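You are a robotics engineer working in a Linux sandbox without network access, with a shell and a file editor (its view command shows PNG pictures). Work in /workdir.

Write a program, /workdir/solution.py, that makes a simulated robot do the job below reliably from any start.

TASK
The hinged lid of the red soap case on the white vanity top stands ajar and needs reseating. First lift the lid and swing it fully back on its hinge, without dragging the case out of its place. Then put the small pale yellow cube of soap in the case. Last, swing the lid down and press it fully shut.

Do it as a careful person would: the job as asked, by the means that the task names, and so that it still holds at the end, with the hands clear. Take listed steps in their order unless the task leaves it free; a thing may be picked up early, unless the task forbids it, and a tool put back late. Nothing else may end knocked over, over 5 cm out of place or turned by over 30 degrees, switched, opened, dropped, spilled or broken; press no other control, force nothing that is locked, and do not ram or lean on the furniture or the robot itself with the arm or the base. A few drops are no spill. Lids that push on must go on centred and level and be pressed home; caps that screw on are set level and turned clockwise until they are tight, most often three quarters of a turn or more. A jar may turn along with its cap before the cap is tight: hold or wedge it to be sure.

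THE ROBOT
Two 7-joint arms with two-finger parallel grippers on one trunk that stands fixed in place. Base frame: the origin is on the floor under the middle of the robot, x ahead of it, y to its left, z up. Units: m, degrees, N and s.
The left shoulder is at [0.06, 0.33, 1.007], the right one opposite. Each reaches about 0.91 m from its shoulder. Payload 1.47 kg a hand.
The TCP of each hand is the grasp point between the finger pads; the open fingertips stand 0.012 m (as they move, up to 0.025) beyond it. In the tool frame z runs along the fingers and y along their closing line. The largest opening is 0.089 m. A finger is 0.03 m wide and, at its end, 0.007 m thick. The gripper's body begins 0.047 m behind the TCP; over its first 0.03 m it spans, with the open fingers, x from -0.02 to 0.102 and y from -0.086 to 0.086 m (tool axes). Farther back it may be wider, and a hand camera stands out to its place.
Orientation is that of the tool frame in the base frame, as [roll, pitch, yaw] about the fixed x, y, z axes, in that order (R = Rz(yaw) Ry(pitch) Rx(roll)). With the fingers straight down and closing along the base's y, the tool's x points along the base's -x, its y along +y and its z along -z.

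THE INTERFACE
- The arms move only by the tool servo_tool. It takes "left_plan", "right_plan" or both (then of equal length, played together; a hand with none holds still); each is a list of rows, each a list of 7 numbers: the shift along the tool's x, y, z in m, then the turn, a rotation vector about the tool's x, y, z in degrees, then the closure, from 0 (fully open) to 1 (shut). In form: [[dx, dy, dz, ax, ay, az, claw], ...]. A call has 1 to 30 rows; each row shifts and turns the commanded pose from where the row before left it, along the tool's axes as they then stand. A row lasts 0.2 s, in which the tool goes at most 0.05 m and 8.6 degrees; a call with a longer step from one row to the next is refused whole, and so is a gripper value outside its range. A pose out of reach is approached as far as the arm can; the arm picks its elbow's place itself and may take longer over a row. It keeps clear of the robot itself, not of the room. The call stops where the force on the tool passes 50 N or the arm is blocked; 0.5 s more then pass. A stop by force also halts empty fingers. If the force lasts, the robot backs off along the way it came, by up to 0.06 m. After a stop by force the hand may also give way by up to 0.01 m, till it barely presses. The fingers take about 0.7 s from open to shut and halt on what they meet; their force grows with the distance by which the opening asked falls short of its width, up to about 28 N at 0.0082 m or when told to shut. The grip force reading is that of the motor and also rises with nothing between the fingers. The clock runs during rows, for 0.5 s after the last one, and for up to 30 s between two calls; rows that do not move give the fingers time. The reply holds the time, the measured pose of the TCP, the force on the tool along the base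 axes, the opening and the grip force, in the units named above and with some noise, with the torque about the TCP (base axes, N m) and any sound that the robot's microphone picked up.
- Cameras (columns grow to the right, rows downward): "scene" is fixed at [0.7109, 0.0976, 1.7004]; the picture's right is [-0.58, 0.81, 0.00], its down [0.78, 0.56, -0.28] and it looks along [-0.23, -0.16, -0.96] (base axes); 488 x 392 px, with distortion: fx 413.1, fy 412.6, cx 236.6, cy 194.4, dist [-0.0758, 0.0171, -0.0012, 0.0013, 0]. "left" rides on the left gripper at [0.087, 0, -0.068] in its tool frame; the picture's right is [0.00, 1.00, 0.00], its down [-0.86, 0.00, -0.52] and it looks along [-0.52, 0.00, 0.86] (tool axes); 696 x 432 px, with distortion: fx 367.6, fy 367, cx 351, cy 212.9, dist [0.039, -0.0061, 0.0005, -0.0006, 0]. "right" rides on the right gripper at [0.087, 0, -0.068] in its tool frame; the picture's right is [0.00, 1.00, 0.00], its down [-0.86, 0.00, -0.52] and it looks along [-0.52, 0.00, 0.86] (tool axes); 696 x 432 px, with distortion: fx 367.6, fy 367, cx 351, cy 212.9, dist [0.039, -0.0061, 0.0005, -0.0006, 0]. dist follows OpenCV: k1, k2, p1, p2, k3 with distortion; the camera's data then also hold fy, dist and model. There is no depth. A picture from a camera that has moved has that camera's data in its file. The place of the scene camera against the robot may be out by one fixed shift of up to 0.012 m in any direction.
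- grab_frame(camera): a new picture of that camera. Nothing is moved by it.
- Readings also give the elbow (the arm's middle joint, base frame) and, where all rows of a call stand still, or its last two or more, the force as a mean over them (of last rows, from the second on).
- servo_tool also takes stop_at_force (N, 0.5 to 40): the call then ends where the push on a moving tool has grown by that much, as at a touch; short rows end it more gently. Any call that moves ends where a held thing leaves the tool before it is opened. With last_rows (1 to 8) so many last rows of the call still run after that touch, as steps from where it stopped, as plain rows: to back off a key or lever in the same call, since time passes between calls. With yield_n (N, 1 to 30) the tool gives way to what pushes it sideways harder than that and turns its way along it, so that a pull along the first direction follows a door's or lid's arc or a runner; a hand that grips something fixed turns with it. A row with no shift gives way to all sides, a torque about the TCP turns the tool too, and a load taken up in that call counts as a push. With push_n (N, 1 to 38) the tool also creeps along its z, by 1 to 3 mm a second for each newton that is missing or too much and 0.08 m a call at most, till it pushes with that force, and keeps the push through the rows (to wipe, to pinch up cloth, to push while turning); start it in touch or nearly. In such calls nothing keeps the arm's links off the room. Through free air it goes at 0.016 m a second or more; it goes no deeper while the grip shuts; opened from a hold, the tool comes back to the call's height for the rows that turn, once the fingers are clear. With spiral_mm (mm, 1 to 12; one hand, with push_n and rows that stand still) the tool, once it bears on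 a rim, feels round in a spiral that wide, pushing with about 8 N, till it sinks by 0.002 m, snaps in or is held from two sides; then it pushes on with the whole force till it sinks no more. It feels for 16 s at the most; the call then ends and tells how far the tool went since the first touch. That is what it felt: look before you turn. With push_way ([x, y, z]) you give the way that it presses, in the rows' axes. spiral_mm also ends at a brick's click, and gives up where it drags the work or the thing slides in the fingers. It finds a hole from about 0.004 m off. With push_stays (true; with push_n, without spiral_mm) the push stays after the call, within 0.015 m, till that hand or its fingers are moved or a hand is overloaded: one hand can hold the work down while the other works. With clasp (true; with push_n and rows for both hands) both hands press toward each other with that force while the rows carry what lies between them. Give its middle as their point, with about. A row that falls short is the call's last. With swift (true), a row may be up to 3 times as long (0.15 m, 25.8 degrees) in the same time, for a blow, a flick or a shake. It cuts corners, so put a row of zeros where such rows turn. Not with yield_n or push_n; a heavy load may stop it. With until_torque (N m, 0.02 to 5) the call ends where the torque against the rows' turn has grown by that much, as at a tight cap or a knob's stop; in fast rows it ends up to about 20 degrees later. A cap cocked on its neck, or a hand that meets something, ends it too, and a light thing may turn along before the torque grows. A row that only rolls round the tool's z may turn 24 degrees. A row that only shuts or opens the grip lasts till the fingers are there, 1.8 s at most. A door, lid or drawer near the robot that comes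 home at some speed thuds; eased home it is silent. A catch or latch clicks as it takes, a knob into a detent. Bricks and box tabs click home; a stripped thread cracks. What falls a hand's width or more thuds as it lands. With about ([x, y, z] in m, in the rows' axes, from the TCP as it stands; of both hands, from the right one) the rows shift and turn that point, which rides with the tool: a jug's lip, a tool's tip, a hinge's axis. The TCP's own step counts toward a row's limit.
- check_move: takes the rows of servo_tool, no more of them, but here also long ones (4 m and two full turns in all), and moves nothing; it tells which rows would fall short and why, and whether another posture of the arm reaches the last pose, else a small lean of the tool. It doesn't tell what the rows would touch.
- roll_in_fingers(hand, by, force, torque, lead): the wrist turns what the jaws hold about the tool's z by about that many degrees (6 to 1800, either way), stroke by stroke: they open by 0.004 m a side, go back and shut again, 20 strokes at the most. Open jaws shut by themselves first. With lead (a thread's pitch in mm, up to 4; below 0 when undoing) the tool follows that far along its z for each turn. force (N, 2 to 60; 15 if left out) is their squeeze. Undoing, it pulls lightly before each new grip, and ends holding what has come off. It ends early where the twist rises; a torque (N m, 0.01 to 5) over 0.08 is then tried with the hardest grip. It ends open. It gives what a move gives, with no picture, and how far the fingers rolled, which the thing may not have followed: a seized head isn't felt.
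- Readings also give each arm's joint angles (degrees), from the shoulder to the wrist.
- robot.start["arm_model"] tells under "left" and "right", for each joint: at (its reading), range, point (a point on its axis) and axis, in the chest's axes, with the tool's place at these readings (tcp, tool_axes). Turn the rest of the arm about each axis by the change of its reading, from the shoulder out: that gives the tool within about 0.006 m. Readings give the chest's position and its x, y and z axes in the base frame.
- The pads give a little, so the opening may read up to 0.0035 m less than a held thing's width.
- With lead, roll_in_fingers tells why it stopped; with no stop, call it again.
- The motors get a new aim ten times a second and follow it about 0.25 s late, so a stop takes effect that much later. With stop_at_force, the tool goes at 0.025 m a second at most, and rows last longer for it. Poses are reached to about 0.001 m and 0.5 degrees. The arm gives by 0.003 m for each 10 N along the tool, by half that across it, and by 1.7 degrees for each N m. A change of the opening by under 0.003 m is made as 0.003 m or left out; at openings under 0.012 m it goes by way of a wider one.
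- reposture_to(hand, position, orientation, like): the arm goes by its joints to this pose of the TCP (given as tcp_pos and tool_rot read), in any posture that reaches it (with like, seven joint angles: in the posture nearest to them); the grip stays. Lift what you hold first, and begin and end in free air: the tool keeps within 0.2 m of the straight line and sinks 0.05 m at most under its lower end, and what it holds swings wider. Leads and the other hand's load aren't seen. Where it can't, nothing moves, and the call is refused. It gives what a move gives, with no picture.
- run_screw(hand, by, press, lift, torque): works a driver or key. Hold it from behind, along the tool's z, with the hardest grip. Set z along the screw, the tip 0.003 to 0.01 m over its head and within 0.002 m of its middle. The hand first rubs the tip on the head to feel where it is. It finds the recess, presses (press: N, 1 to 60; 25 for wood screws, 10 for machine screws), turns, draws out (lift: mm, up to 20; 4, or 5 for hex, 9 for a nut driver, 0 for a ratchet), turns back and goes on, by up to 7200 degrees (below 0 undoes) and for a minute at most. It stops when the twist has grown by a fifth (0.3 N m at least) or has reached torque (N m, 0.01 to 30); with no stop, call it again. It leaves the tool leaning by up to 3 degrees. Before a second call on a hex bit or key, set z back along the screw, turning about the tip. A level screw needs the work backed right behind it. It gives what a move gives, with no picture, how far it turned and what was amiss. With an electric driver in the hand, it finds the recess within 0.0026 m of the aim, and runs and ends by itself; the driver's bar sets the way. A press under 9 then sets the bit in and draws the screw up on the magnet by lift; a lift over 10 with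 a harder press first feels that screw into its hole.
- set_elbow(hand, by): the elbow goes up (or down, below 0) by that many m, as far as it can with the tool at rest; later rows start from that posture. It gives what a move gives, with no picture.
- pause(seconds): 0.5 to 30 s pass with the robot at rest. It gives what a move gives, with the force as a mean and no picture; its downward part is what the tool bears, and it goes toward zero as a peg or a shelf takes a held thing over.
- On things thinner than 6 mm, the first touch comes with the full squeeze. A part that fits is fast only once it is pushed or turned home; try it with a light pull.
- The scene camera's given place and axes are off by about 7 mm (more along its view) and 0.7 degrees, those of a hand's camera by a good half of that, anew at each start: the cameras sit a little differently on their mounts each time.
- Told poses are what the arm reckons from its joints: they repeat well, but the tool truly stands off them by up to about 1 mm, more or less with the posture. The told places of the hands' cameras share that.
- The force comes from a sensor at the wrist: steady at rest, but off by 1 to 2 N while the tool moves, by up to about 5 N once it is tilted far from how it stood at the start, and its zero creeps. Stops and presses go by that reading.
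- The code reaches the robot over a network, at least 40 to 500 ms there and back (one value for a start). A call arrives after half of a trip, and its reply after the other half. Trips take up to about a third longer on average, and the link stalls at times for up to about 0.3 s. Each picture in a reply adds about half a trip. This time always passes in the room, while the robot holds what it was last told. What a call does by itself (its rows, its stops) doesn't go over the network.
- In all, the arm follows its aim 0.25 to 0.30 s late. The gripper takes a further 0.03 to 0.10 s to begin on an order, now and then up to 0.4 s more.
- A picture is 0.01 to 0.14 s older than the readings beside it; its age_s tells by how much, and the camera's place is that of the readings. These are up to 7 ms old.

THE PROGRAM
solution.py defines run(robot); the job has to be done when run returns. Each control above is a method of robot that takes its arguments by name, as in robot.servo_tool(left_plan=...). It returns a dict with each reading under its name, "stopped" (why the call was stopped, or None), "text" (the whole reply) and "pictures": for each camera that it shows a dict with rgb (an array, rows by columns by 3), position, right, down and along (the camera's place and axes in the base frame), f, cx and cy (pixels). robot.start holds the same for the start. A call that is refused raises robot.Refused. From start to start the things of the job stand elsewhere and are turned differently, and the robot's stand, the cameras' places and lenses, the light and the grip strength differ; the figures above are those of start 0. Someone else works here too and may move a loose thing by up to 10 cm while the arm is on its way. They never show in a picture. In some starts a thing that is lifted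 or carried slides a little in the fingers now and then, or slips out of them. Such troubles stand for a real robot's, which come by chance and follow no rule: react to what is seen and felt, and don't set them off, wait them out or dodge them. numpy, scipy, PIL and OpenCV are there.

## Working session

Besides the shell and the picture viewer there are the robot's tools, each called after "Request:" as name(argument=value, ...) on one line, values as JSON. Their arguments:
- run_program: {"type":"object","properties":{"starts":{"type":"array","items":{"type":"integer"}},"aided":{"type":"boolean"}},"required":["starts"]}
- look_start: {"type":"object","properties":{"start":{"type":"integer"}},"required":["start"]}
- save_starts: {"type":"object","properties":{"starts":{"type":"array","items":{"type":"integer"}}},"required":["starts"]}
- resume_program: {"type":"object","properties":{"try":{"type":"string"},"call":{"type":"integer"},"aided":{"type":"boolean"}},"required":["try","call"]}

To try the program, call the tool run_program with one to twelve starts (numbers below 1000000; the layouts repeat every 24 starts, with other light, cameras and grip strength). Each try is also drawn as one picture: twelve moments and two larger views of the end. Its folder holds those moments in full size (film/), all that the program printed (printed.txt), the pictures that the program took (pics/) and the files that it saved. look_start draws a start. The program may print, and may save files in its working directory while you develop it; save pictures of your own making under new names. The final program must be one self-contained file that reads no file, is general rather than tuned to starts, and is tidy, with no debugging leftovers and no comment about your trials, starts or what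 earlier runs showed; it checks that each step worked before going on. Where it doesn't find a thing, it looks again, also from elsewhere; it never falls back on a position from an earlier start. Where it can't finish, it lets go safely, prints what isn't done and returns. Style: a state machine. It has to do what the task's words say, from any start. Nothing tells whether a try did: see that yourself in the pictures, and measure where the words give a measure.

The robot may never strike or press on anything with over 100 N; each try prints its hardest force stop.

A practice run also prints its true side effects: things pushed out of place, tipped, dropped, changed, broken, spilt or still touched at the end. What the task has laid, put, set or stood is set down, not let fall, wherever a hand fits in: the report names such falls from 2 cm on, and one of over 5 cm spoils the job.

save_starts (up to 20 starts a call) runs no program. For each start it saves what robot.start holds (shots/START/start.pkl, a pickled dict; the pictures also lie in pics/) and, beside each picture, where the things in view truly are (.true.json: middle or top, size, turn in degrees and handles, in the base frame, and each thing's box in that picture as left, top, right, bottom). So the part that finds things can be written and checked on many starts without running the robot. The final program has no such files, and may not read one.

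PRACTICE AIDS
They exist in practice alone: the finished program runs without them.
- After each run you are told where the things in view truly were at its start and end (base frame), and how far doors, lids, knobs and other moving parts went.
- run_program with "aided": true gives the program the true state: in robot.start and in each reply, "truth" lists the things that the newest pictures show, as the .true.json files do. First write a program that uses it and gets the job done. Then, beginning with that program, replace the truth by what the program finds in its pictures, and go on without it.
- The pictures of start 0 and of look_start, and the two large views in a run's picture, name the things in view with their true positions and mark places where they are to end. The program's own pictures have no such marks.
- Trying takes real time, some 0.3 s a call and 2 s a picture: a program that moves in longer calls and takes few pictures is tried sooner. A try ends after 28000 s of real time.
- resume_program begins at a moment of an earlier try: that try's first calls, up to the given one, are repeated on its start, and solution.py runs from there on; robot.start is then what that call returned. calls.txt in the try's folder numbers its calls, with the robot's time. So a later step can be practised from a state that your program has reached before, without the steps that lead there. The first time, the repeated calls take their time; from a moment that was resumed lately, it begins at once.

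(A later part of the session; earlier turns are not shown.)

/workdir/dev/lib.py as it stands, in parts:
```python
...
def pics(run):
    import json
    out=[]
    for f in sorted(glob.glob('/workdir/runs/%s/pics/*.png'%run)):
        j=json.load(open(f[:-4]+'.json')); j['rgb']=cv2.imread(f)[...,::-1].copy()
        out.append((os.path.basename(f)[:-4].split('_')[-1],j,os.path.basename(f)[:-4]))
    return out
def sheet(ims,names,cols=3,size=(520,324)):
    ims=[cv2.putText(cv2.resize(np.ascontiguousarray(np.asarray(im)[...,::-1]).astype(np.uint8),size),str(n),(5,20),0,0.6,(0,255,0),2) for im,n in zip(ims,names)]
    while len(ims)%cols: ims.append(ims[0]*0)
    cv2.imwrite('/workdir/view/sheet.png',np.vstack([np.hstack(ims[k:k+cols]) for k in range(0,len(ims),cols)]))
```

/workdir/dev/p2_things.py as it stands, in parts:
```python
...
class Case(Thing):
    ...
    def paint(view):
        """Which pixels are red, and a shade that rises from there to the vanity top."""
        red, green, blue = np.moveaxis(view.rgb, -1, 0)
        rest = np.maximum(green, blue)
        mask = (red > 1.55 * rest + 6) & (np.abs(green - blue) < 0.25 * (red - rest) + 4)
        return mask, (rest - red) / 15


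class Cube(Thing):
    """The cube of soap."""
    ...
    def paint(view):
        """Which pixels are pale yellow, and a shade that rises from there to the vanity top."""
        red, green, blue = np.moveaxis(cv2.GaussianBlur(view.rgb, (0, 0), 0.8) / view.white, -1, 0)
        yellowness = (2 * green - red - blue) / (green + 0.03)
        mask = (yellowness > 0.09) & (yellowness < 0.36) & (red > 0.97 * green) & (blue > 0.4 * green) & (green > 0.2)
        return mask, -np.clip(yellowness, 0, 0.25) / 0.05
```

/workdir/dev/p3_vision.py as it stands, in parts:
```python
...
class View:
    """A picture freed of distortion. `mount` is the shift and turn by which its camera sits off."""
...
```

```bash
cd /workdir && ls runs/035_start99 runs/035_start99/pics | head -120; cat runs/035_start99/printed.txt; grep -n grab runs/035_start99/calls.txt
```

```text
runs/035_start99:
calls.txt
film
film.png
pics
printed.txt
solution.py

runs/035_start99/pics:
000_left.json
000_left.png
000_right.json
000_right.png
000_scene.json
000_scene.png
011_left.json
011_left.png
012_right.json
012_right.png
013_scene.json
013_scene.png
017_left.json
017_left.png
020_left.json
020_left.png
024_left.json
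024_left.png
033_right.json
033_right.png
036_right.json
036_right.png
040_right.json
040_right.png
053_left.json
053_left.png
054_right.json
054_right.png
055_scene.json
055_scene.png
065_left.json
065_left.png
066_right.json
066_right.png
067_scene.json
067_scene.png
090_left.json
090_left.png
097_right.json
097_right.png
101_left.json
101_left.png
102_right.json
102_right.png
103_scene.json
103_scene.png
106_right.json
106_right.png
110_right.json
110_right.png
114_scene.json
114_scene.png
121_left.json
121_left.png
123_left.json
123_left.png
137_left.json
137_left.png
138_right.json
138_right.png
139_scene.json
139_scene.png
142_left.json
142_left.png
145_left.json
145_left.png
149_left.json
149_left.png
156_right.json
156_right.png
159_right.json
159_right.png
162_right.json
162_right.png
169_right.json
169_right.png
173_right.json
173_right.png
177_scene.json
177_scene.png
183_left.json
183_left.png
186_left.json
186_left.png
199_left.json
199_left.png
200_right.json
200_right.png
201_scene.json
201_scene.png
204_left.json
204_left.png
207_left.json
207_left.png
210_left.json
210_left.png
217_right.json
217_right.png
220_right.json
220_right.png
224_right.json
224_right.png
230_right.json
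230_right.png
234_right.json
234_right.png
238_scene.json
238_scene.png
244_left.json
244_left.png
246_left.json
Setback in taking the soap: the cube is no longer where it was
Setback in taking the soap: the cube is no longer where it was
Done: the lid was swung back, the soap is in the case and the lid is shut.
9:9 19.7 s grab_frame
10:10 19.9 s grab_frame
11:11 20.1 s grab_frame
14:14 25.9 s grab_frame
17:17 30.7 s grab_frame
20:20 35.6 s grab_frame
26:26 47.6 s grab_frame
29:29 52.4 s grab_frame
32:32 57.4 s grab_frame
41:41 81.1 s grab_frame
42:42 81.3 s grab_frame
43:43 81.5 s grab_frame
51:51 98.8 s grab_frame
52:52 99.2 s grab_frame
53:53 99.4 s grab_frame
71:71 143.2 s grab_frame
77:77 155.6 s grab_frame
81:81 161.9 s grab_frame
82:82 162.1 s grab_frame
83:83 162.3 s grab_frame
86:86 167.9 s grab_frame
89:89 173.5 s grab_frame
93:93 179.8 s grab_frame
99:99 191.7 s grab_frame
101:101 195.3 s grab_frame
113:113 212.0 s grab_frame
114:114 212.2 s grab_frame
115:115 212.4 s grab_frame
118:118 218.6 s grab_frame
121:121 223.5 s grab_frame
124:124 228.4 s grab_frame
130:130 240.3 s grab_frame
133:133 245.2 s grab_frame
136:136 250.1 s grab_frame
142:142 267.1 s grab_frame
145:145 272.7 s grab_frame
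149:149 279.1 s grab_frame
155:155 291.2 s grab_frame
157:157 294.8 s grab_frame
169:169 311.7 s grab_frame
170:170 311.9 s grab_frame
171:171 312.1 s grab_frame
174:174 318.3 s grab_frame
177:177 323.3 s grab_frame
180:180 328.2 s grab_frame
186:186 340.0 s grab_frame
189:189 344.9 s grab_frame
192:192 349.8 s grab_frame
198:198 367.0 s grab_frame
201:201 372.6 s grab_frame
205:205 378.9 s grab_frame
211:211 389.5 s grab_frame
213:213 393.2 s grab_frame
220:220 404.0 s grab_frame
221:221 404.3 s grab_frame
222:222 404.5 s grab_frame
234:234 427.7 s grab_frame
240:240 439.2 s grab_frame
244:244 445.5 s grab_frame
245:245 445.6 s grab_frame
246:246 445.8 s grab_frame
252:252 460.5 s grab_frame
253:253 460.7 s grab_frame
254:254 460.9 s grab_frame
261:261 475.1 s grab_frame
262:262 475.3 s grab_frame
263:263 475.5 s grab_frame
281:281 513.6 s grab_frame
287:287 525.7 s grab_frame
291:291 532.0 s grab_frame
292:292 532.2 s grab_frame
293:293 532.4 s grab_frame
298:298 542.8 s grab_frame
299:299 543.0 s grab_frame
300:300 543.1 s grab_frame
311:311 570.1 s grab_frame
317:317 581.6 s grab_frame
321:321 587.9 s grab_frame
322:322 588.1 s grab_frame
323:323 588.2 s grab_frame
```

```bash
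cd /workdir/dev && cat > /tmp/a.py <<'E'
from lib import *
P={n:j for c,j,n in pics('035_start99')}
N=['110_right','121_left','123_left','173_right','183_left','186_left','234_right','244_left','246_left']
sheet([P[n]['rgb'] for n in N],N,3)
E
python /tmp/a.py 2>&1 || PYTHONPATH=. python /tmp/a.py
```

```text
Traceback (most recent call last):
  File "/tmp/a.py", line 1, in <module>
    from lib import *
ModuleNotFoundError: No module named 'lib'Traceback (most recent call last):
  File "/tmp/a.py", line 1, in <module>
    from lib import *
  File "/workdir/dev/lib.py", line 3, in <module>
    exec(compile(''.join(open(p).read() for p in _parts),'sol','exec'))
    ~~~~^^^^^^^^^^^^^^^^^^^^^^^^^^^^^^^^^^^^^^^^^^^^^^^^^^^^^^^^^^^^^^^
  File "sol", line 17, in <module>
    O=outlines_of(showing(Patch.all_in(views[3:],Case),Case,tc.middle))
    ^^^^^^
ModuleNotFoundError: No module named 'cv2'
```

View /workdir/view/sheet.png

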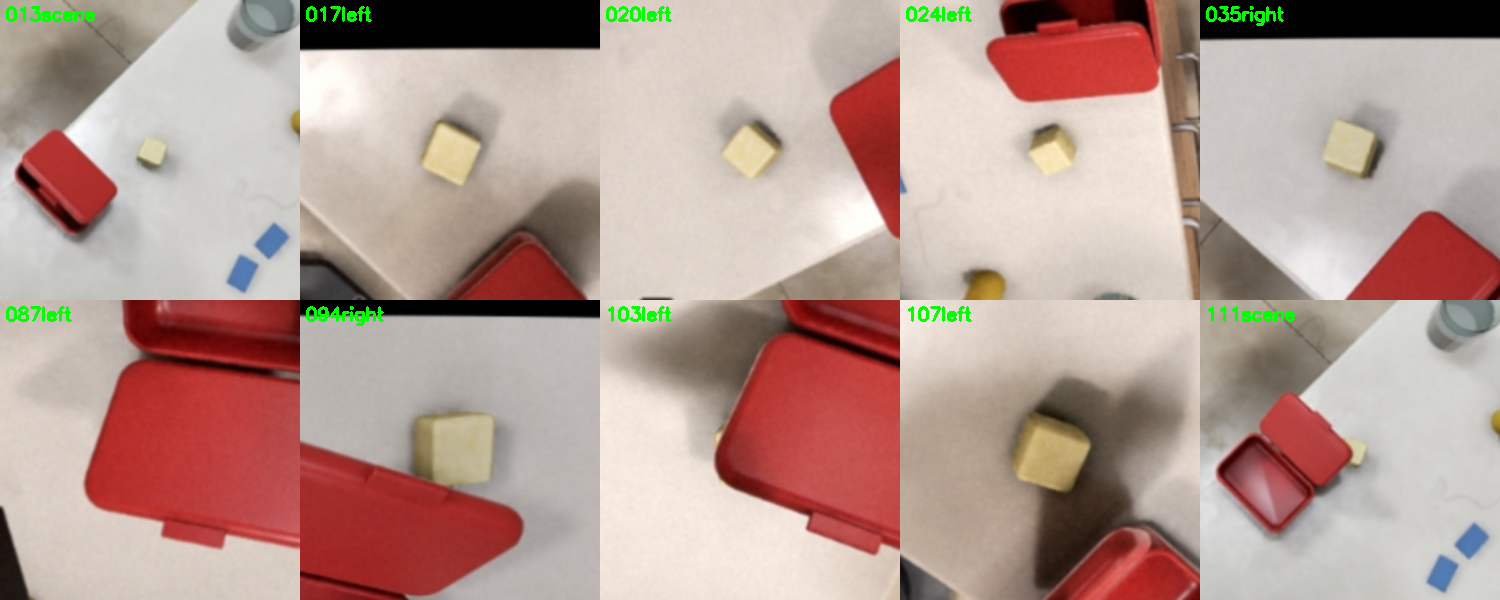

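```bash
cd /workdir/dev && cp /tmp/a.py t_a.py && python t_a.py
```

```text
(no output)
```

View /workdir/view/sheet.png

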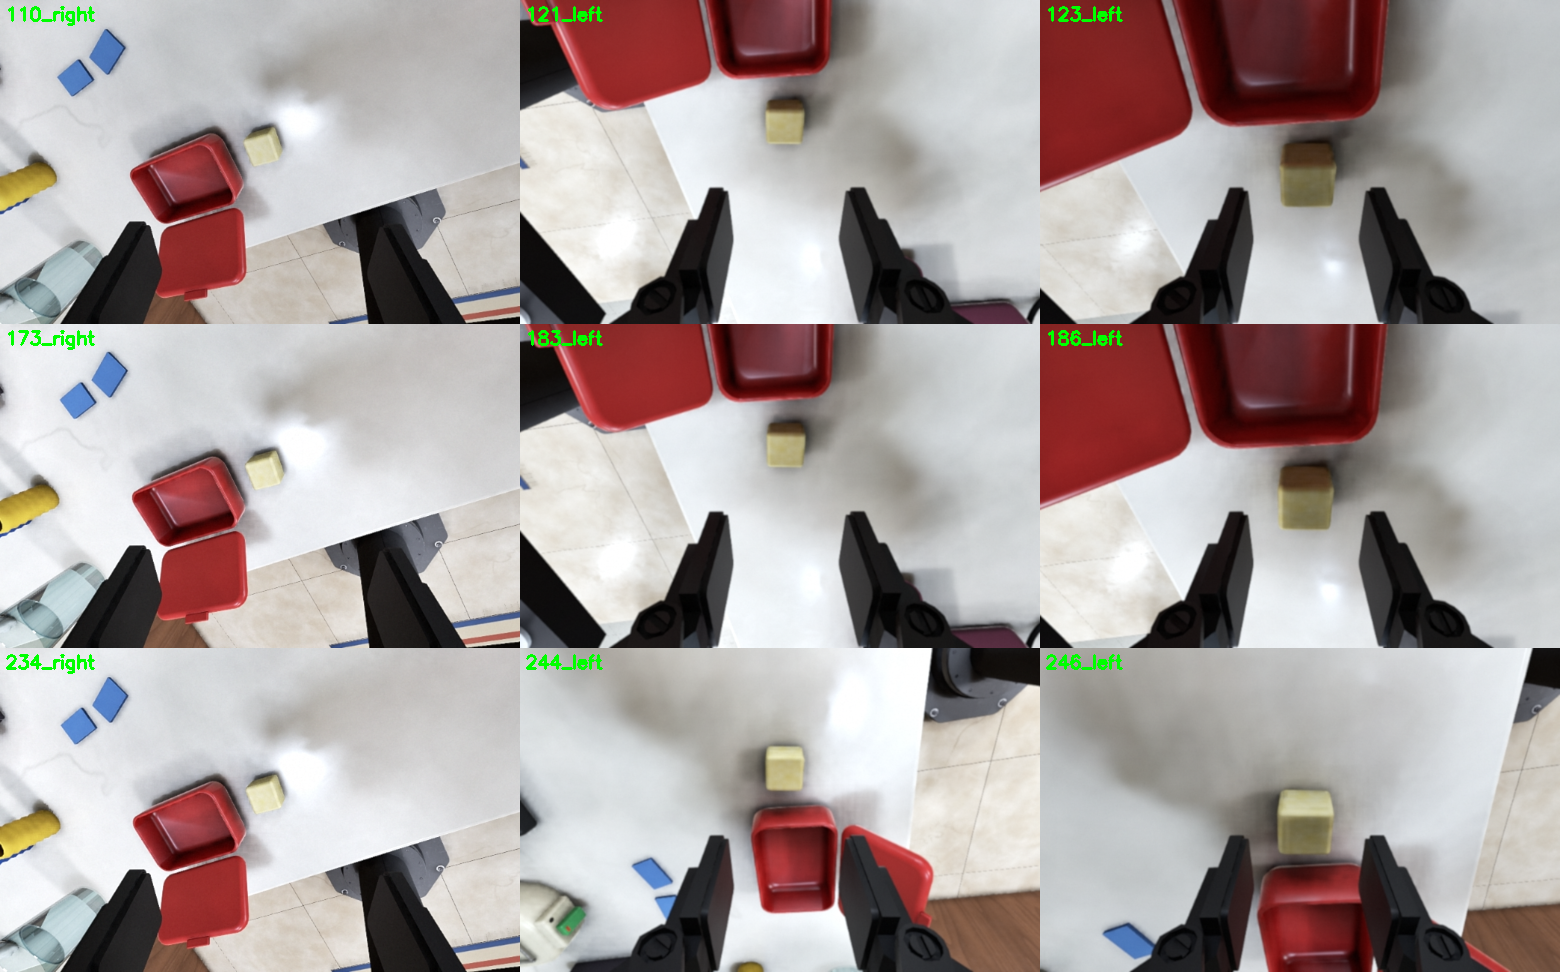

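```bash
cd /workdir/dev && cat p2_things.py; cat > t_a.py <<'E'
from lib import *
P={n:(c,j) for c,j,n in pics('035_start99')}
N=['121_left','123_left','186_left','246_left']
ims=[]
for n in N:
    c,j=P[n]; v=View(c,j,np.zeros(6)); m,sh=Cube.paint(v)
    ims+= [v.rgb[120:320,250:450], np.dstack([m*255]*3)[120:320,250:450]]
    print(n,v.white, [np.round(v.rgb[r,358]/v.white,2) for r in range(190,275,10)])
sheet(ims,[n for n in N for _ in (0,1)],4,(300,300))
E
python t_a.py
```

```text
# ------------------------------------------------------------------ the things

def rounded_slab(flat_z, round_z, fillet):
    """Corners of a slab with the outline of the case, one face of which has a fillet all round."""
    arc = np.radians(np.concatenate([np.linspace(0, 90, 5) + 90 * k for k in range(4)]))
    outward = np.c_[np.cos(arc), np.sin(arc)]
    middles = np.repeat([(1, 1), (-1, 1), (-1, -1), (1, -1)], 5, 0) * (CASE_HALF_DEPTH - CASE_CORNER,
                                                                      CASE_HALF_LENGTH - CASE_CORNER)
    rise = np.sign(flat_z - round_z) * fillet
    rings = [(0, flat_z)]
    rings += [(fillet * (1 - np.cos(t)), round_z + rise * (1 - np.sin(t))) for t in (0, 0.8, np.pi / 2)]
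    return np.vstack([np.c_[middles + (CASE_CORNER - inset) * outward, np.full(20, z)] for inset, z in rings])


class Thing:
    """Something that stands on the vanity. Its pose begins with the middle of its foot and its heading."""

    def __init__(self, pose):
        self.pose = np.array(pose, float)
        self.foot, self.heading = self.pose[:3], self.pose[3]
        self.axes = turn("z", self.heading)

    def parts(self):
        """The corners of each of its convex parts."""
        raise NotImplementedError

    @property
    def middle(self):
        return np.vstack(self.parts()).mean(0)

    def shift_from(self, other):
        """How far the furthest corner of its first part lies from where the other has it."""
        return np.linalg.norm(self.parts()[0] - other.parts()[0], axis=1).max()

    def world(self, points):
        return self.foot + np.asarray(points) @ self.axes.T

    def local(self, points):
        return (points - self.foot) @ self.axes


class Case(Thing):
    """The soap case: x toward its front, y along the hinge. The pose ends with the lid's angle."""

    SEEN_WIDTH = 0.088
    CORE = np.array([CASE_HALF_DEPTH, CASE_HALF_LENGTH]) - CASE_CORNER
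    HINGE = np.array([-CASE_HALF_DEPTH, 0.0, 0.033])
    TAB = ((LID_LENGTH - 0.005, -0.012, 0.0), (LID_LENGTH + 0.006, 0.012, 0.004))
    TUB_CORNERS = rounded_slab(CASE_HEIGHT, 0.0, 0.008)
    LID_CORNERS = rounded_slab(0.003, LID_THICKNESS, 0.003) + [CASE_HALF_DEPTH, 0, 0]

    @property
    def lid(self):
        return self.pose[4]

    def with_lid(self, angle):
        return Case([*self.pose[:4], angle])

    def lid_axes(self, angle):
        """Columns: away from the hinge, along it, and out of the lid's top."""
        return self.axes @ turn("y", -angle)

    def on_lid(self, points, angle):
        return self.world(self.HINGE) + np.asarray(points) @ self.lid_axes(angle).T

    def parts(self):
        return [self.world(self.TUB_CORNERS), self.on_lid(self.LID_CORNERS, self.lid),
                self.on_lid(box_corners(*self.TAB), self.lid)]

    def beyond_rim(self, local):
        """How far points in the case's own axes lie outside its outline, seen from above."""
        return box_distance(local[..., :2], -self.CORE, self.CORE) - CASE_CORNER

    def outward(self, local):
        """For points on the rim in the case's own axes, the level direction out of the case."""
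        return unit(local[..., :2] - np.clip(local[..., :2], -self.CORE, self.CORE)) @ self.axes.T[:2]

    def wall_distance(self, points):
        local = self.local(points)
        across = np.abs(self.beyond_rim(local) + CASE_WALL / 2) - CASE_WALL / 2
        return np.hypot(np.maximum(across, 0), np.maximum(local[..., 2] - CASE_HEIGHT, 0))

    def lid_distance(self, points, angle):
        local = (points - self.world(self.HINGE)) @ self.lid_axes(angle)
        slab = box_distance(local, (0, -CASE_HALF_LENGTH, 0), (LID_LENGTH, CASE_HALF_LENGTH, LID_THICKNESS))
        return np.minimum(slab, box_distance(local, *self.TAB))

    def distance(self, points):
        return np.minimum(self.wall_distance(points), self.lid_distance(points, self.lid))

    def covers(self, points):
        """Which points lie in it, or so close that no picture tells them from it."""
        local = self.local(points)
        over_tub = (self.beyond_rim(local) < 0.012) & (local[..., 2] < 0.09)
        return over_tub | (self.lid_distance(points, self.lid) < 0.012)

    @staticmethod
    def paint(view):
        """Which pixels are red, and a shade that rises from there to the vanity top."""
        red, green, blue = np.moveaxis(view.rgb, -1, 0)
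        rest = np.maximum(green, blue)
        mask = (red > 1.55 * rest + 6) & (np.abs(green - blue) < 0.25 * (red - rest) + 4)
        return mask, (rest - red) / 15


class Cube(Thing):
    """The cube of soap."""

    SEEN_WIDTH = 0.033
    BOX = ((-CUBE_WIDTH / 2, -CUBE_WIDTH / 2, 0.0), (CUBE_WIDTH / 2, CUBE_WIDTH / 2, CUBE_HEIGHT))

    def parts(self):
        return [self.world(box_corners(*self.BOX))]

    def covers(self, points):
        """Which points lie in it, or so close that no picture tells them from it."""
        return box_distance(self.local(points), *self.BOX) < 0.016

    @staticmethod
    def paint(view):
        """Which pixels are pale yellow, and a shade that rises from there to the vanity top."""
        red, green, blue = np.moveaxis(cv2.GaussianBlur(view.rgb, (0, 0), 0.8) / view.white, -1, 0)
        yellowness = (2 * green - red - blue) / (green + 0.03)
        mask = (yellowness > 0.09) & (yellowness < 0.36) & (red > 0.97 * green) & (blue > 0.4 * green) & (green > 0.2)
        return mask, -np.clip(yellowness, 0, 0.25) / 0.05
121_left [219.90417 223.44283 225.57774] [array([0.88, 0.84, 0.65], dtype=float32), array([0.78, 0.76, 0.75], dtype=float32), array([0.84, 0.82, 0.8 ], dtype=float32), array([0.87, 0.86, 0.84], dtype=float32), array([0.89, 0.88, 0.86], dtype=float32), array([0.91, 0.9 , 0.88], dtype=float32), array([0.95, 0.93, 0.92], dtype=float32), array([0.97, 0.96, 0.95], dtype=float32), array([1.  , 0.99, 0.99], dtype=float32)]
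123_left [193.11801 196.96329 199.10266] [array([0.17, 0.1 , 0.05], dtype=float32), array([0.35, 0.23, 0.13], dtype=float32), array([0.37, 0.24, 0.13], dtype=float32), array([0.45, 0.32, 0.19], dtype=float32), array([0.58, 0.53, 0.35], dtype=float32), array([0.59, 0.54, 0.38], dtype=float32), array([0.56, 0.52, 0.34], dtype=float32), array([0.54, 0.5 , 0.34], dtype=float32), array([0.56, 0.51, 0.34], dtype=float32)]
186_left [207.49301 211.52968 213.75089] [array([0.25, 0.16, 0.1 ], dtype=float32), array([0.35, 0.22, 0.13], dtype=float32), array([0.37, 0.23, 0.12], dtype=float32), array([0.44, 0.34, 0.2 ], dtype=float32), array([0.58, 0.54, 0.36], dtype=float32), array([0.6 , 0.55, 0.38], dtype=float32), array([0.57, 0.53, 0.37], dtype=float32), array([0.56, 0.52, 0.35], dtype=float32), array([0.6 , 0.55, 0.36], dtype=float32)]
246_left [204.11615 207.87048 210.40233] [array([0.74, 0.71, 0.56], dtype=float32), array([0.94, 0.91, 0.69], dtype=float32), array([1.  , 0.98, 0.8 ], dtype=float32), array([1.01, 0.98, 0.79], dtype=float32), array([0.54, 0.5 , 0.34], dtype=float32), array([0.53, 0.49, 0.33], dtype=float32), array([0.54, 0.5 , 0.31], dtype=float32), array([0.59, 0.54, 0.36], dtype=float32), array([0.6 , 0.55, 0.37], dtype=float32)]
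```

View /workdir/view/sheet.png

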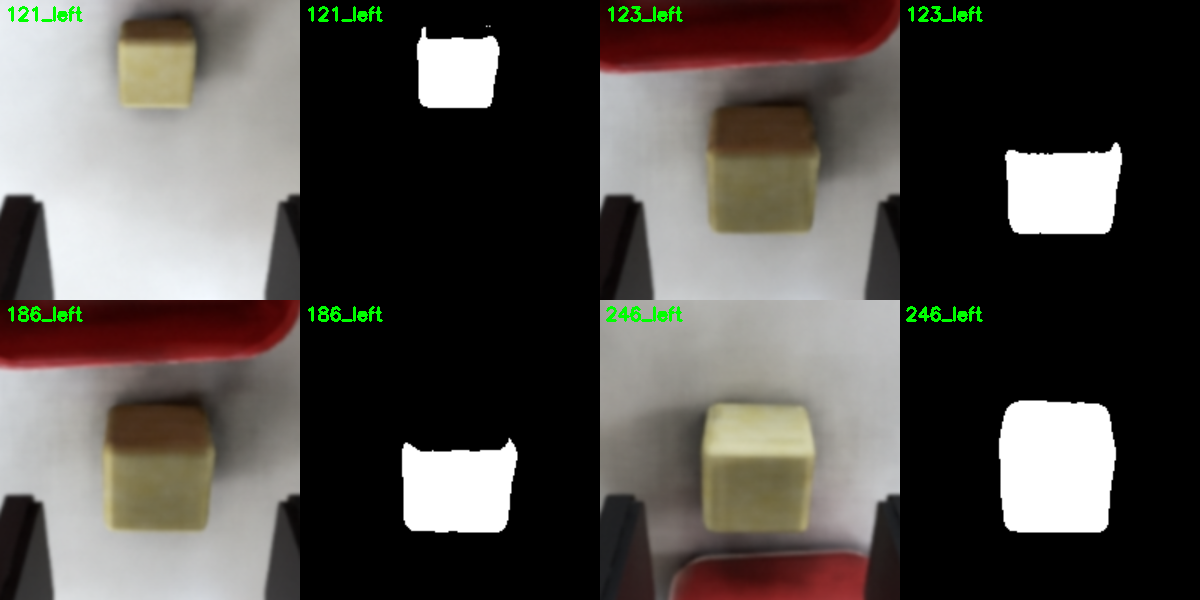

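```bash
cd /workdir/dev && sed -n 140,260p p1_base.py; cat p5_plan.py
```

```text
    return np.array(balls)


class Arm:
    """One arm: where it is, what it reaches and the room that it takes up.

    `place`, `frame`, `force` and `opening` are measured; `aim` and `grip` are the pose and opening it was told.
    """

    def __init__(self, side, start):
        self.side = side
        self.shoulder = np.add(start["chest position"], start["arm_model"][side]["point"][0])
        self.read(start)
        self.resync()
        self.grip, self.idle_force = self.opening, self.force

    def read(self, reply):
        self.place = np.array(reply[self.side + "_tcp_pos"])
        self.frame = turn("xyz", reply[self.side + "_tool_rot"])
        self.force = np.array(reply[self.side + "_ft_force"])
        self.opening = reply[self.side + "_opening"]

    def resync(self):
        """Take the measured pose as the commanded one."""
        self.aim = (self.place, self.frame)

    @property
    def loaded(self):
        """Whether something keeps the fingers from closing as far as they are told to."""
        return 0 < self.grip < self.opening - 0.004 and self.opening < 0.04

    def heading(self, place):
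        away = place - self.shoulder
        return np.degrees(np.arctan2(away[..., 1], away[..., 0]))

    def wrist(self, places, frames):
        """The wrist's centre, and the way from the tool's axis to it."""
        axis = frames[..., 2]
        centre = places - WRIST_BACK * axis
        inward = self.shoulder - centre
        inward = unit(inward - np.sum(inward * axis, -1, keepdims=True) * axis)
        return centre + WRIST_OFFSET * inward, inward

    def spare_reach(self, places, frames):
        """How much further the arm could stretch or fold; below 0 where the pose is not to be had."""
        wrist, inward = self.wrist(places, frames)
        length = np.linalg.norm(wrist - self.shoulder, axis=-1)
        spare = np.minimum(ARM_STRETCH - length, length - ARM_FOLDED)
        rolled = -np.sum(inward * frames[..., 0], -1) < np.cos(np.radians(ROLL_LIMIT))
        return np.where(rolled, -1.0, spare)

    def within_reach(self, place, frame):
        """The place, drawn in toward the shoulder as far as need be."""
        inward = unit((self.shoulder - place) * [1, 1, 0])
        for _ in range(4):
            lack = np.linalg.norm(self.wrist(place, frame)[0] - self.shoulder) - ARM_STRETCH
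            place = place + inward * max(lack, 0.0)
        return place

    def balls(self, places, frames, opening):
        """Centres and radii of the balls that cover the hand and the forearm."""
        hand, wrist = hand_balls(opening), self.wrist(places, frames)[0][..., None, :]
        forearm = wrist + unit(self.shoulder - wrist) * np.array([0.0, 0.08, 0.16])[:, None]
        centres = places[..., None, :] + hand[:, :3] @ np.swapaxes(frames, -1, -2)
        return np.concatenate([centres, forearm], -2), np.r_[hand[:, 3], [FOREARM_RADIUS] * 3]

    def lean_and_twist(self, place, frame):
        """A frame as a lean from straight down, and the heading of the camera, counted round the far side."""
        axis = np.cross(-UP, frame[:, 2])
        lean = unit(axis) * np.arccos(np.clip(-frame[2, 2], -1, 1))
        camera = Rotation.from_rotvec(-lean).apply(frame[:, 0])
        heading = self.heading(place)
        return lean, heading + wrap(np.degrees(np.arctan2(camera[1], camera[0])) - heading)

    def route(self, start, goal, height, detour, haste):
        """Poses that rise to a height, cross over and sink to the goal, the camera turning round the far side.

        A detour bends the crossing toward the shoulder; with haste the hand turns early, else late.
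        """
        (lean0, twist0), (lean1, twist1) = self.lean_and_twist(*start), self.lean_and_twist(*goal)
        tops = [np.r_[p[:2], max(p[2], height)] for p in (start[0], goal[0])]
        home = unit((self.shoulder * [1, 1.5, 1] - (tops[0] + tops[1]) / 2) * [1, 1, 0])
        swing = abs(twist1 - twist0) + np.degrees(np.linalg.norm(lean1 - lean0))
        count = 1 + int(max((np.linalg.norm(tops[1] - tops[0]) + 2 * abs(detour)) / 0.028, swing / 7))
        poses = [(p, start[1]) for p in line(start[0], tops[0], 0.03)]
        for t in np.arange(1, count + 1) / count:
            s = t + haste * t * (1 - t)
            frame = Rotation.from_rotvec(lean0 + s * (lean1 - lean0)).as_matrix()
            place = tops[0] + t * (tops[1] - tops[0]) + home * detour * np.sin(np.pi * t)
            poses.append((place, frame @ tool_frame(twist0 + s * (twist1 - twist0), 0)))
        poses += [(p, goal[1]) for p in line(tops[1], goal[0], 0.03)]
        return [(self.within_reach(p, frame), frame) for p, frame in poses[:-1]] + [goal]

    def rows(self, poses, step, turn_step=8.0):
        """Rows of servo_tool through the poses, each with the pose that it ends at."""
        place, frame = self.aim
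        claw, rows = float(np.clip(1 - self.grip / FULL_OPENING, 0, 1)), []
        for next_place, next_frame in poses:
            shift, swing = next_place - place, Rotation.from_matrix(frame.T @ next_frame).as_rotvec(degrees=True)
            count = int(np.ceil(max(1, np.linalg.norm(shift) / step, np.linalg.norm(swing) / turn_step)))
            shift, swing = shift / count, swing / count
            for _ in range(count):
                row = [float(v) for v in (*(frame.T @ shift), *swing, claw)]
                place, frame = place + shift, frame @ Rotation.from_rotvec(swing, degrees=True).as_matrix()
                rows.append((row, (place, frame)))
        return rows

    def viewpoint(self, target, tilt, roll, floor):
        """A pose that shows the target with all of the hand above a height, leaning on till it is in reach."""
        hand = hand_balls(FULL_OPENING)
        for lean in np.arange(tilt, 86, 5):
            frame = tool_frame(self.heading(target), lean, roll * np.sign(self.shoulder[1]))
            sight = unit(frame @ (CAMERA_AIM + [0.08, 0, 0]))
            lowest = np.min((hand[:, :3] - CAMERA_PLACE) @ frame[2] - hand[:, 3])
            camera = target + sight * (floor - lowest - target[2]) / min(sight[2], -0.4)
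            place = camera - frame @ CAMERA_PLACE
            if self.spare_reach(place, frame) > 0.01:
                break
        return self.within_reach(place, frame), frame

    def rest(self):


# ------------------------------------------------------------------ planning

class Action(namedtuple("Action", "cost arm frame places opening", defaults=[0.0])):
    """One hand's part in a step: it keeps its frame, and goes through the places."""

    def poses(self, places):
        return [(place, self.frame) for place in places]

    def moved(self, before, after):
        """The same action for a thing that stands a little differently."""
        return self._replace(places=after.world(before.local(self.places)))

    def is_like(self, other):
        return self.arm is other.arm and np.abs(self.frame - other.frame).max() < 0.2


def strain(margin, ample):
    """0 while a margin is ample, rising to 1 as it runs out, and endless once it is gone."""
    return np.where(margin < 0, np.inf, np.maximum(1 - margin / ample, 0) ** 2)


def cheapest(cost, count, alike=1):
    """The indices of the lowest finite costs, taking only one of each run of `alike` choices."""
    best = cost.reshape(-1, alike).argmin(1) + np.arange(0, len(cost), alike)
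    best = best[np.argsort(cost[best])[:count]]
    return best[np.isfinite(cost[best])]


def way_in(places, frames):
    """Three places on the way to each of these: down from above, and then along the fingers."""
    back = -HOVER * frames[..., 2]
    return np.stack([places + back + 0.04 * UP, places + back, places + back / 2], -2)


def tip_toward(frames, direction, opening=0.0):
    """From the TCP to the part of the fingertips' end that stands out furthest in a direction."""
    leads = np.sum(frames[..., :2] * np.asarray(direction)[..., None], -2)
    local = np.clip(leads * 10, -1, 1) * [FINGER_HALF_WIDTH, TIP_THICKNESS]
    return np.sum(frames[..., :2] * local[..., None, :], -1) + tip_depth(opening) * frames[..., 2]


class Planner:
    """Finds ways for the hands that are in reach and keep clear of everything else.

    For each kind of action it lays out a grid of choices, and charges each for the margins that it uses up.
    """

    def __init__(self, arms, case, clutter):
        self.arms, self.case, self.clutter = arms, case, clutter

    def other(self, arm):
        return next(each for each in self.arms if each is not arm)

    def reach_cost(self, arm, places, frames):
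        """For places by (choice, pose): how close they come to the end of the arm's reach."""
        return strain(arm.spare_reach(places, frames[:, None]).min(1), 0.04)

    def room_cost(self, centres, radii, *things):
        """For balls by (choice, pose, ball): how close they come to the clutter, the top and other things."""
        room = (self.clutter.distance(centres) - radii).min((1, 2))
        cost = np.where(room >= 0, 2 * strain(room, 0.025), 5 + 8 * strain(room + CLUTTER_SLACK, CLUTTER_SLACK))
        cost += strain((centres[..., 2] - radii - self.clutter.top)[..., FINGER_BALLS:].min((1, 2)) - 0.005, 0.015)
        for thing in things:
            cost += strain((thing.distance(centres) - radii).min((1, 2)) - 0.001, 0.010)
        return cost

    # Through free air

    def clearance(self, arm, poses):
        """For each pose, the room between the arm with its load and all else: clutter, top, other arm and case."""
        places, frames = (np.array(part) for part in zip(*poses))
        centres, radii = arm.balls(places, frames, arm.opening if arm.loaded else arm.grip)
        if arm.loaded:
            centres = np.concatenate([centres, (places + 0.02 * frames[..., 2])[:, None]], 1)
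            radii = np.r_[radii, 0.018]
        other = self.other(arm)
        others, other_radii = other.balls(other.place, other.frame, other.opening)
        room = [self.clutter.distance(centres), centres[..., 2] - self.clutter.top,
                (cdist(centres.reshape(-1, 3), others) - other_radii).min(1).reshape(centres.shape[:2])]
        if self.case:
            room.append(self.case.distance(centres))
        return (np.min(room, 0) - radii).min(1)

    def routes(self, arm, start, goal):
        """Routes between two poses that keep clear of all else, the best first; a load goes low and over the top."""
        high, found = max(start[0][2], goal[0][2]), []
        least = min(0.012, self.clearance(arm, [start, goal]).min() - 0.004)
        heights = (0.0, *(high + np.array([0, 0.03, 0.06, 0.11, 0.18])))
        for height, detour, haste in product(heights, (0.0, 0.07, -0.07, 0.16), (-1, 0, 1)):
            poses = arm.route(start, goal, height, detour, haste)
            places, room = np.array([place for place, _ in poses]), self.clearance(arm, poses)
            if room.min() > least:
                cost = np.sum(np.maximum(1 - room / 0.04, 0) ** 2) + 0.1 * len(poses) + 3 * abs(detour)
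                if arm.loaded:
                    cost += 20 * places[:, 2].max() + 100 * max(self.clutter.front + 0.03 - places[:, 0].min(), 0)
                found.append((cost + 0.05 * abs(haste), poses))
        return ranked(found)

    # The lid

    def rest_on_rim(self, frames, flat, spots):
        """Where the TCP is when the shut fingertips rest on the rim at the spots, and how far they overlap it.

        Fingers that lie `flat` bear on their underside, others on its edge alone.
        """
        case = self.case
        width, length = grid(np.linspace(-0.015, 0.015, 13), np.linspace(0, 1, 5))
        length = np.outer(np.where(flat, 0.014, 0.0), length)
        under = -np.sign(frames[:, 2, 1:2]) * (TIP_THICKNESS + TIP_TAPER * length)
        soles = np.stack(np.broadcast_arrays(width, under, tip_depth(0.0) - length), -1) @ np.swapaxes(frames, 1, 2)
        places = spots - soles.mean(1)
        soles = case.local(places[:, None] + soles)
        beyond = case.beyond_rim(soles)
        lowest = np.where(np.abs(beyond + CASE_WALL / 2) < 0.002, soles[..., 2], CASE_HEIGHT).min(1)
        return places + np.outer(CASE_HEIGHT - lowest, UP), np.minimum(-0.001 - beyond.min(1), beyond.max(1) + 0.002)

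    def holds(self, arm, angles):
        """Ways to pin the case down by its rim, clear of the lid as that goes through the angles.

        Places: three on the way in, one just above the rim, and the one on it.
        """
        case = self.case
        rim = np.array([(0.0325, 0.024), (0.0325, 0.036), (0.0295, 0.0455), (0.020, 0.0485), (0.010, 0.0485)])
        slides = (-0.010, -0.007, -0.003, 0.003, 0.007, 0.010)
        heading, tilt, roll, pitch = grid(np.arange(0, 360, 15), (12, 25, 37, 48, 57, 65), (-90, 90), (-15, 0, 15))
        frames = tool_frame(heading, tilt, roll) @ turn("y", pitch)
        near_reach = np.flatnonzero(arm.spare_reach(case.middle, frames) > -0.07)
        choice, side, spot, slide = grid(near_reach, (-1, 1), range(len(rim)), slides)
        frames, tilt, pitch = frames[choice], tilt[choice], pitch[choice]
        spots = np.c_[rim[spot, 0], rim[spot, 1] * side, np.full(len(spot), CASE_HEIGHT)]
        touch, overlap = self.rest_on_rim(frames, tilt > 50, case.world(spots) + slide[:, None] * frames[..., 0])
        above = touch + LANDING * (UP + np.tan(np.radians(HOLD_LEAN)) * case.outward(spots))
        places = np.concatenate([way_in(above, frames), above[:, None], touch[:, None]], 1)

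        from_edge = case.world(spots)[:, 0] - min(self.clutter.front, case.foot[0] - 0.015)
        cost = 2 * strain(overlap - 0.0025, 0.005) + self.reach_cost(arm, places[:, 2:], frames)
        cost += 2 * strain(from_edge - 0.003, 0.025) + (tilt / 130) ** 2 + (pitch / 35) ** 2
        from_lid = np.where(np.isfinite(cost), 1.0, -1.0)
        meetings = ((slice(2, 4), [min(angles)]), (slice(0, 4), [max(angles)]), (slice(4, 5), angles[1:-1:2]))
        for stages, lids in meetings:
            able = from_lid > 0.001
            centres, radii = arm.balls(places[able, stages], frames[able, None], 0.0)
            for angle in lids:
                from_lid[able] = np.minimum(from_lid[able], (case.lid_distance(centres, angle) - radii).min((1, 2)))
        cost += 2 * strain(from_lid - 0.001, 0.006)
        able = np.isfinite(cost)
        cost[able] += self.room_cost(*arm.balls(places[able], frames[able, None], 0.0))
        return [Action(cost[k], arm, frames[k], places[k]) for k in cheapest(cost, 200, len(rim) * len(slides))]

    def swings(self, arm, angles, opening):
        """Ways to push the lid through the angles: with the side of the shut fingers, or the pad of an open one.

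        Places: four on the way in, one for each angle, and four on the way out.
        """
        case, way = self.case, np.sign(angles[-1] - angles[0])
        gaps = (0.007, 0.012)
        pitch, lean, roll, along, gap = grid(np.arange(-20, 51, 10) if way > 0 else np.arange(-35, 36, 10),
                                             np.arange(-45, 46, 15), (-90, 90) if opening else (0, 180),
                                             (-0.033, 0.0, 0.033), gaps)
        upright = tool_frame(case.heading + 180, pitch)
        down, push = upright[..., 2], way * upright[..., 0]
        frames = upright @ turn("XZ", np.c_[lean, roll])
        nose = tip_toward(frames, push + down, opening) - push * (TIP_THICKNESS + opening / 2 if opening else 0.0)
        edge = np.array([LID_LENGTH, 0, LID_THICKNESS if way < 0 else 0]) + np.outer(along, (0, 1, 0))
        path = []
        for angle in angles:
            outward = case.lid_axes(angle)[:, 0]
            facing = np.minimum(push @ outward, 0)[:, None]
            overlap = (0.012 + 0.009 * facing ** 2) * np.where(facing < 0, down, -outward)
            path.append(case.on_lid(edge, angle) + overlap - nose)
        before = path[0] - push * gap[:, None]
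        after = path[-1] - 0.014 * way * case.lid_axes(angles[-1])[:, 2]
        places = np.concatenate([way_in(before, frames), np.stack([before, *path, after], 1),
                                 way_in(after, frames)[:, ::-1]], 1)

        leverage = np.sqrt(1 - np.minimum(push @ case.lid_axes(angles[0])[:, 0], 0) ** 2)
        cost = 2 * strain(leverage - 0.2, 0.45) + self.reach_cost(arm, places[:, 2:-2], frames) + (lean / 110) ** 2
        able = np.isfinite(cost)
        centres, radii = arm.balls(places[able], frames[able, None], opening)
        lids = [angles[0]] * 4 + list(angles) + [angles[-1]] * 4
        from_lid = np.stack([case.lid_distance(centres[:, k], angle) for k, angle in enumerate(lids)], 1) - radii
        pushing = np.sum((centres[:, 4, :FINGER_BALLS] - (path[0] + nose)[able, None]) * push[able, None], -1) < 0.01
        from_lid[:, 4:-4, :FINGER_BALLS] += np.where(pushing, np.inf, 0.0)[:, None]
        cost[able] += strain(from_lid.min((1, 2)) - 0.003, 0.007) + self.room_cost(centres, radii)
        cost[able] += strain((case.wall_distance(centres) - radii).min((1, 2)) - 0.002, 0.006)
        return [Action(cost[k], arm, frames[k], places[k], opening) for k in cheapest(cost, 50, len(gaps))]

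    def with_swings(self, holds, angles):
        """Pairs of one of an arm's holds and a swing of the other arm that leave each other room, with their costs.

        Room round a forearm counts for half, since the arm picks its elbow's place itself.
        """
        if not holds:
            return []
        holder, swinger, pairs = holds[0].arm, self.other(holds[0].arm), []
        held, radii = holder.balls(np.array([h.places[-1] for h in holds]), np.array([h.frame for h in holds]), 0.0)
        some = np.r_[0:FINGER_BALLS:5, FINGER_BALLS:len(radii)]
        held, radii = held[:, some].reshape(-1, 3), radii[some]
        trust = np.where(np.maximum.outer(radii, radii) < FOREARM_RADIUS, 1.0, 0.5)
        for swing in self.swings(swinger, angles, 0.0) + self.swings(swinger, angles, FULL_OPENING):
            swept = swinger.balls(swing.places[1::2], swing.frame, swing.opening)[0][:, some]
            gaps = cdist(held, swept.reshape(-1, 3)).reshape(len(holds), len(radii), -1, len(radii)).min(2)
            gaps = (trust * (gaps - np.add.outer(radii, radii))).min((1, 2))
            cost = swing.cost + np.array([h.cost for h in holds]) + 2 * strain(gaps - 0.005, 0.035)
            pairs += [(cost[k], (holds[k], swing)) for k in cheapest(cost, 3)]
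        return pairs

    def hold_and_swing(self, angles):
        """Such pairs with either arm holding."""
        return [pair for arm in self.arms for pair in self.with_swings(self.holds(arm, angles), angles)]

    def presses(self):
        """Ways to ease the lid down with the shut fingertips on its top, near the front.

        Places: three on the way in, and then along the lid's arc to just short of its catch.
        """
        case, found = self.case, []
        heading, tilt, roll = grid(np.arange(0, 360, 15), (0, 10, 20, 30, 40), (-90, 0, 90, 180))
        frames, path = tool_frame(heading, tilt, roll), []
        angles, lowest = np.linspace(case.lid + 14, 7, 6), tip_toward(frames, -UP)
        for angle in angles:
            normal = case.lid_axes(angle)[:, 2]
            stands_out = (tip_toward(frames, -normal) - lowest) @ normal
            path.append(case.on_lid((0.056, 0, LID_THICKNESS), angle) - lowest - stands_out[:, None] * normal)
        places = np.concatenate([way_in(path[0], frames), np.stack(path, 1)], 1)

        lids = [case.lid] * 3 + list(np.minimum(angles, case.lid))
        overhang = np.where(tilt == 0, np.abs(frames[..., 0] @ case.axes[:, 0]), 0)
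        for arm in self.arms:
            centres, radii = arm.balls(places, frames[:, None], 0.0)
            from_lid = np.min([case.lid_distance(centres[:, k], angle) for k, angle in enumerate(lids)], 0) - radii
            cost = self.reach_cost(arm, places[:, 2:], frames) + self.room_cost(centres, radii) + (tilt / 60) ** 2
            cost += strain(from_lid[:, FINGER_BALLS:].min(1) - 0.002, 0.015) + 0.3 * overhang
            found += [Action(cost[k], arm, frames[k], places[k]) for k in cheapest(cost, 10)]
        return found

    # The soap

    def picks(self, arm, cube, opening):
        """Ways to take the cube by two of its sides; fingers that come askew turn it square as they close.

        Places: four on the way in, and two with the fingers coming down round it.
        """
        side, askew, tilt = grid(np.arange(0, 360, 90), (-15, 0, 15), np.arange(-45, 46, 7.5))
        frames = tool_frame(cube.heading + side + askew, tilt)
        tips = cube.foot + np.outer(0.005 + FINGER_HALF_WIDTH * np.abs(frames[:, 2, 0]), UP)
        grasp = tips + frames[..., 2] * (np.array([0.012, 0.012, 0.0]) - tip_depth(CUBE_WIDTH))
        near = grasp - 0.035 * frames[..., 2]
        places = np.concatenate([way_in(near, frames), np.stack([near, (near + grasp) / 2, grasp], 1)], 1)

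        play = (opening - CUBE_WIDTH * np.abs(frames[..., 1] @ cube.axes).sum(1)) / 2
        cost = self.reach_cost(arm, places[:, 2:], frames) + (tilt / 70) ** 2 + (askew / 15) ** 2
        cost += 2 * strain(play - 0.002, 0.008)
        in_and_out = np.concatenate([places, places + LIFT * UP], 1)
        cost += self.room_cost(*arm.balls(in_and_out, frames[:, None], opening), self.case)
        return [Action(cost[k], arm, frames[k], places[k], opening) for k in cheapest(cost, 30)]

    def lowerings(self, pick, cube, turns, feet, cost):
        """Ways to lower the picked cube, turned so, onto those feet, each of which comes with a cost.

        Places: three straight above the last, at which the cube is borne.
        """
        arm, frames = pick.arm, turns @ pick.frame
        places = (feet - turns @ (cube.foot - pick.places[-1]))[:, None] + np.outer((0.047, 0.022, 0.008, 0.0), UP)
        cost = cost + self.reach_cost(arm, places, frames)
        able = np.isfinite(cost)
        cost[able] += self.room_cost(*arm.balls(places[able], frames[able, None], RELEASE_OPENING), self.case)
        return [Action(cost[k], arm, frames[k], places[k], HOLD_OPENING) for k in cheapest(cost, 12)]

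    def puts_inside(self, pick, cube):
        """Ways to set the picked cube down in the case."""
        swivel, tip, front, along = grid(np.arange(0, 360, 15), (-15, 0, 15),
                                         np.linspace(-0.011, 0.011, 5), np.linspace(-0.022, 0.022, 5))
        turns = turn("z", swivel) @ Rotation.from_rotvec(np.outer(tip, pick.frame[:, 1]), degrees=True).as_matrix()
        feet = self.case.world(np.c_[front, along, CASE_FLOOR + CUBE_WIDTH / 2 * np.sin(np.radians(np.abs(tip)))])
        held = Cube([0, 0, 0, np.degrees(np.arctan2(pick.frame[1, 1], pick.frame[0, 1]))])
        corners = feet[:, None] + held.parts()[0] @ np.swapaxes(turns, 1, 2)
        inside = -CASE_WALL - self.case.beyond_rim(self.case.local(corners)).max(1)
        return self.lowerings(pick, cube, turns, feet, strain(inside - 0.002, 0.008) + (tip / 20) ** 2)

    def puts_aside(self, pick, cube):
        """Ways to set the picked cube down on the top again, close by and well clear of the open lid."""
        x, y, swivel = grid(np.linspace(-0.15, 0.15, 16), np.linspace(-0.15, 0.15, 16), (-30, 0, 30))
        feet = cube.foot + np.c_[x, y, 0 * x]
        cost = strain(self.case.lid_distance(feet + 0.07 * UP, LID_STOP) - 0.055, 0.045)
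        cost += strain(self.clutter.bare_round(feet) - 0.02, 0.04) + 4 * np.hypot(x, y) + (swivel / 90) ** 2
        return self.lowerings(pick, cube, turn("z", swivel), feet, cost)

    def pick_and_put(self, cube, aside=False):
        """Pairs of a pick and a put, each with its cost."""
        pairs, puts = [], self.puts_aside if aside else self.puts_inside
        picks = [pick for arm, opening in product(self.arms, GRIP_OPENINGS) for pick in self.picks(arm, cube, opening)]
        for pick in sorted(picks, key=lambda pick: pick.cost):
            if len(pairs) >= 8 and pick.cost > min(cost for cost, _ in pairs):
                break
            pairs += [(pick.cost + put.cost, (pick, put)) for put in puts(pick, cube)[:1]]
        return pairs
```

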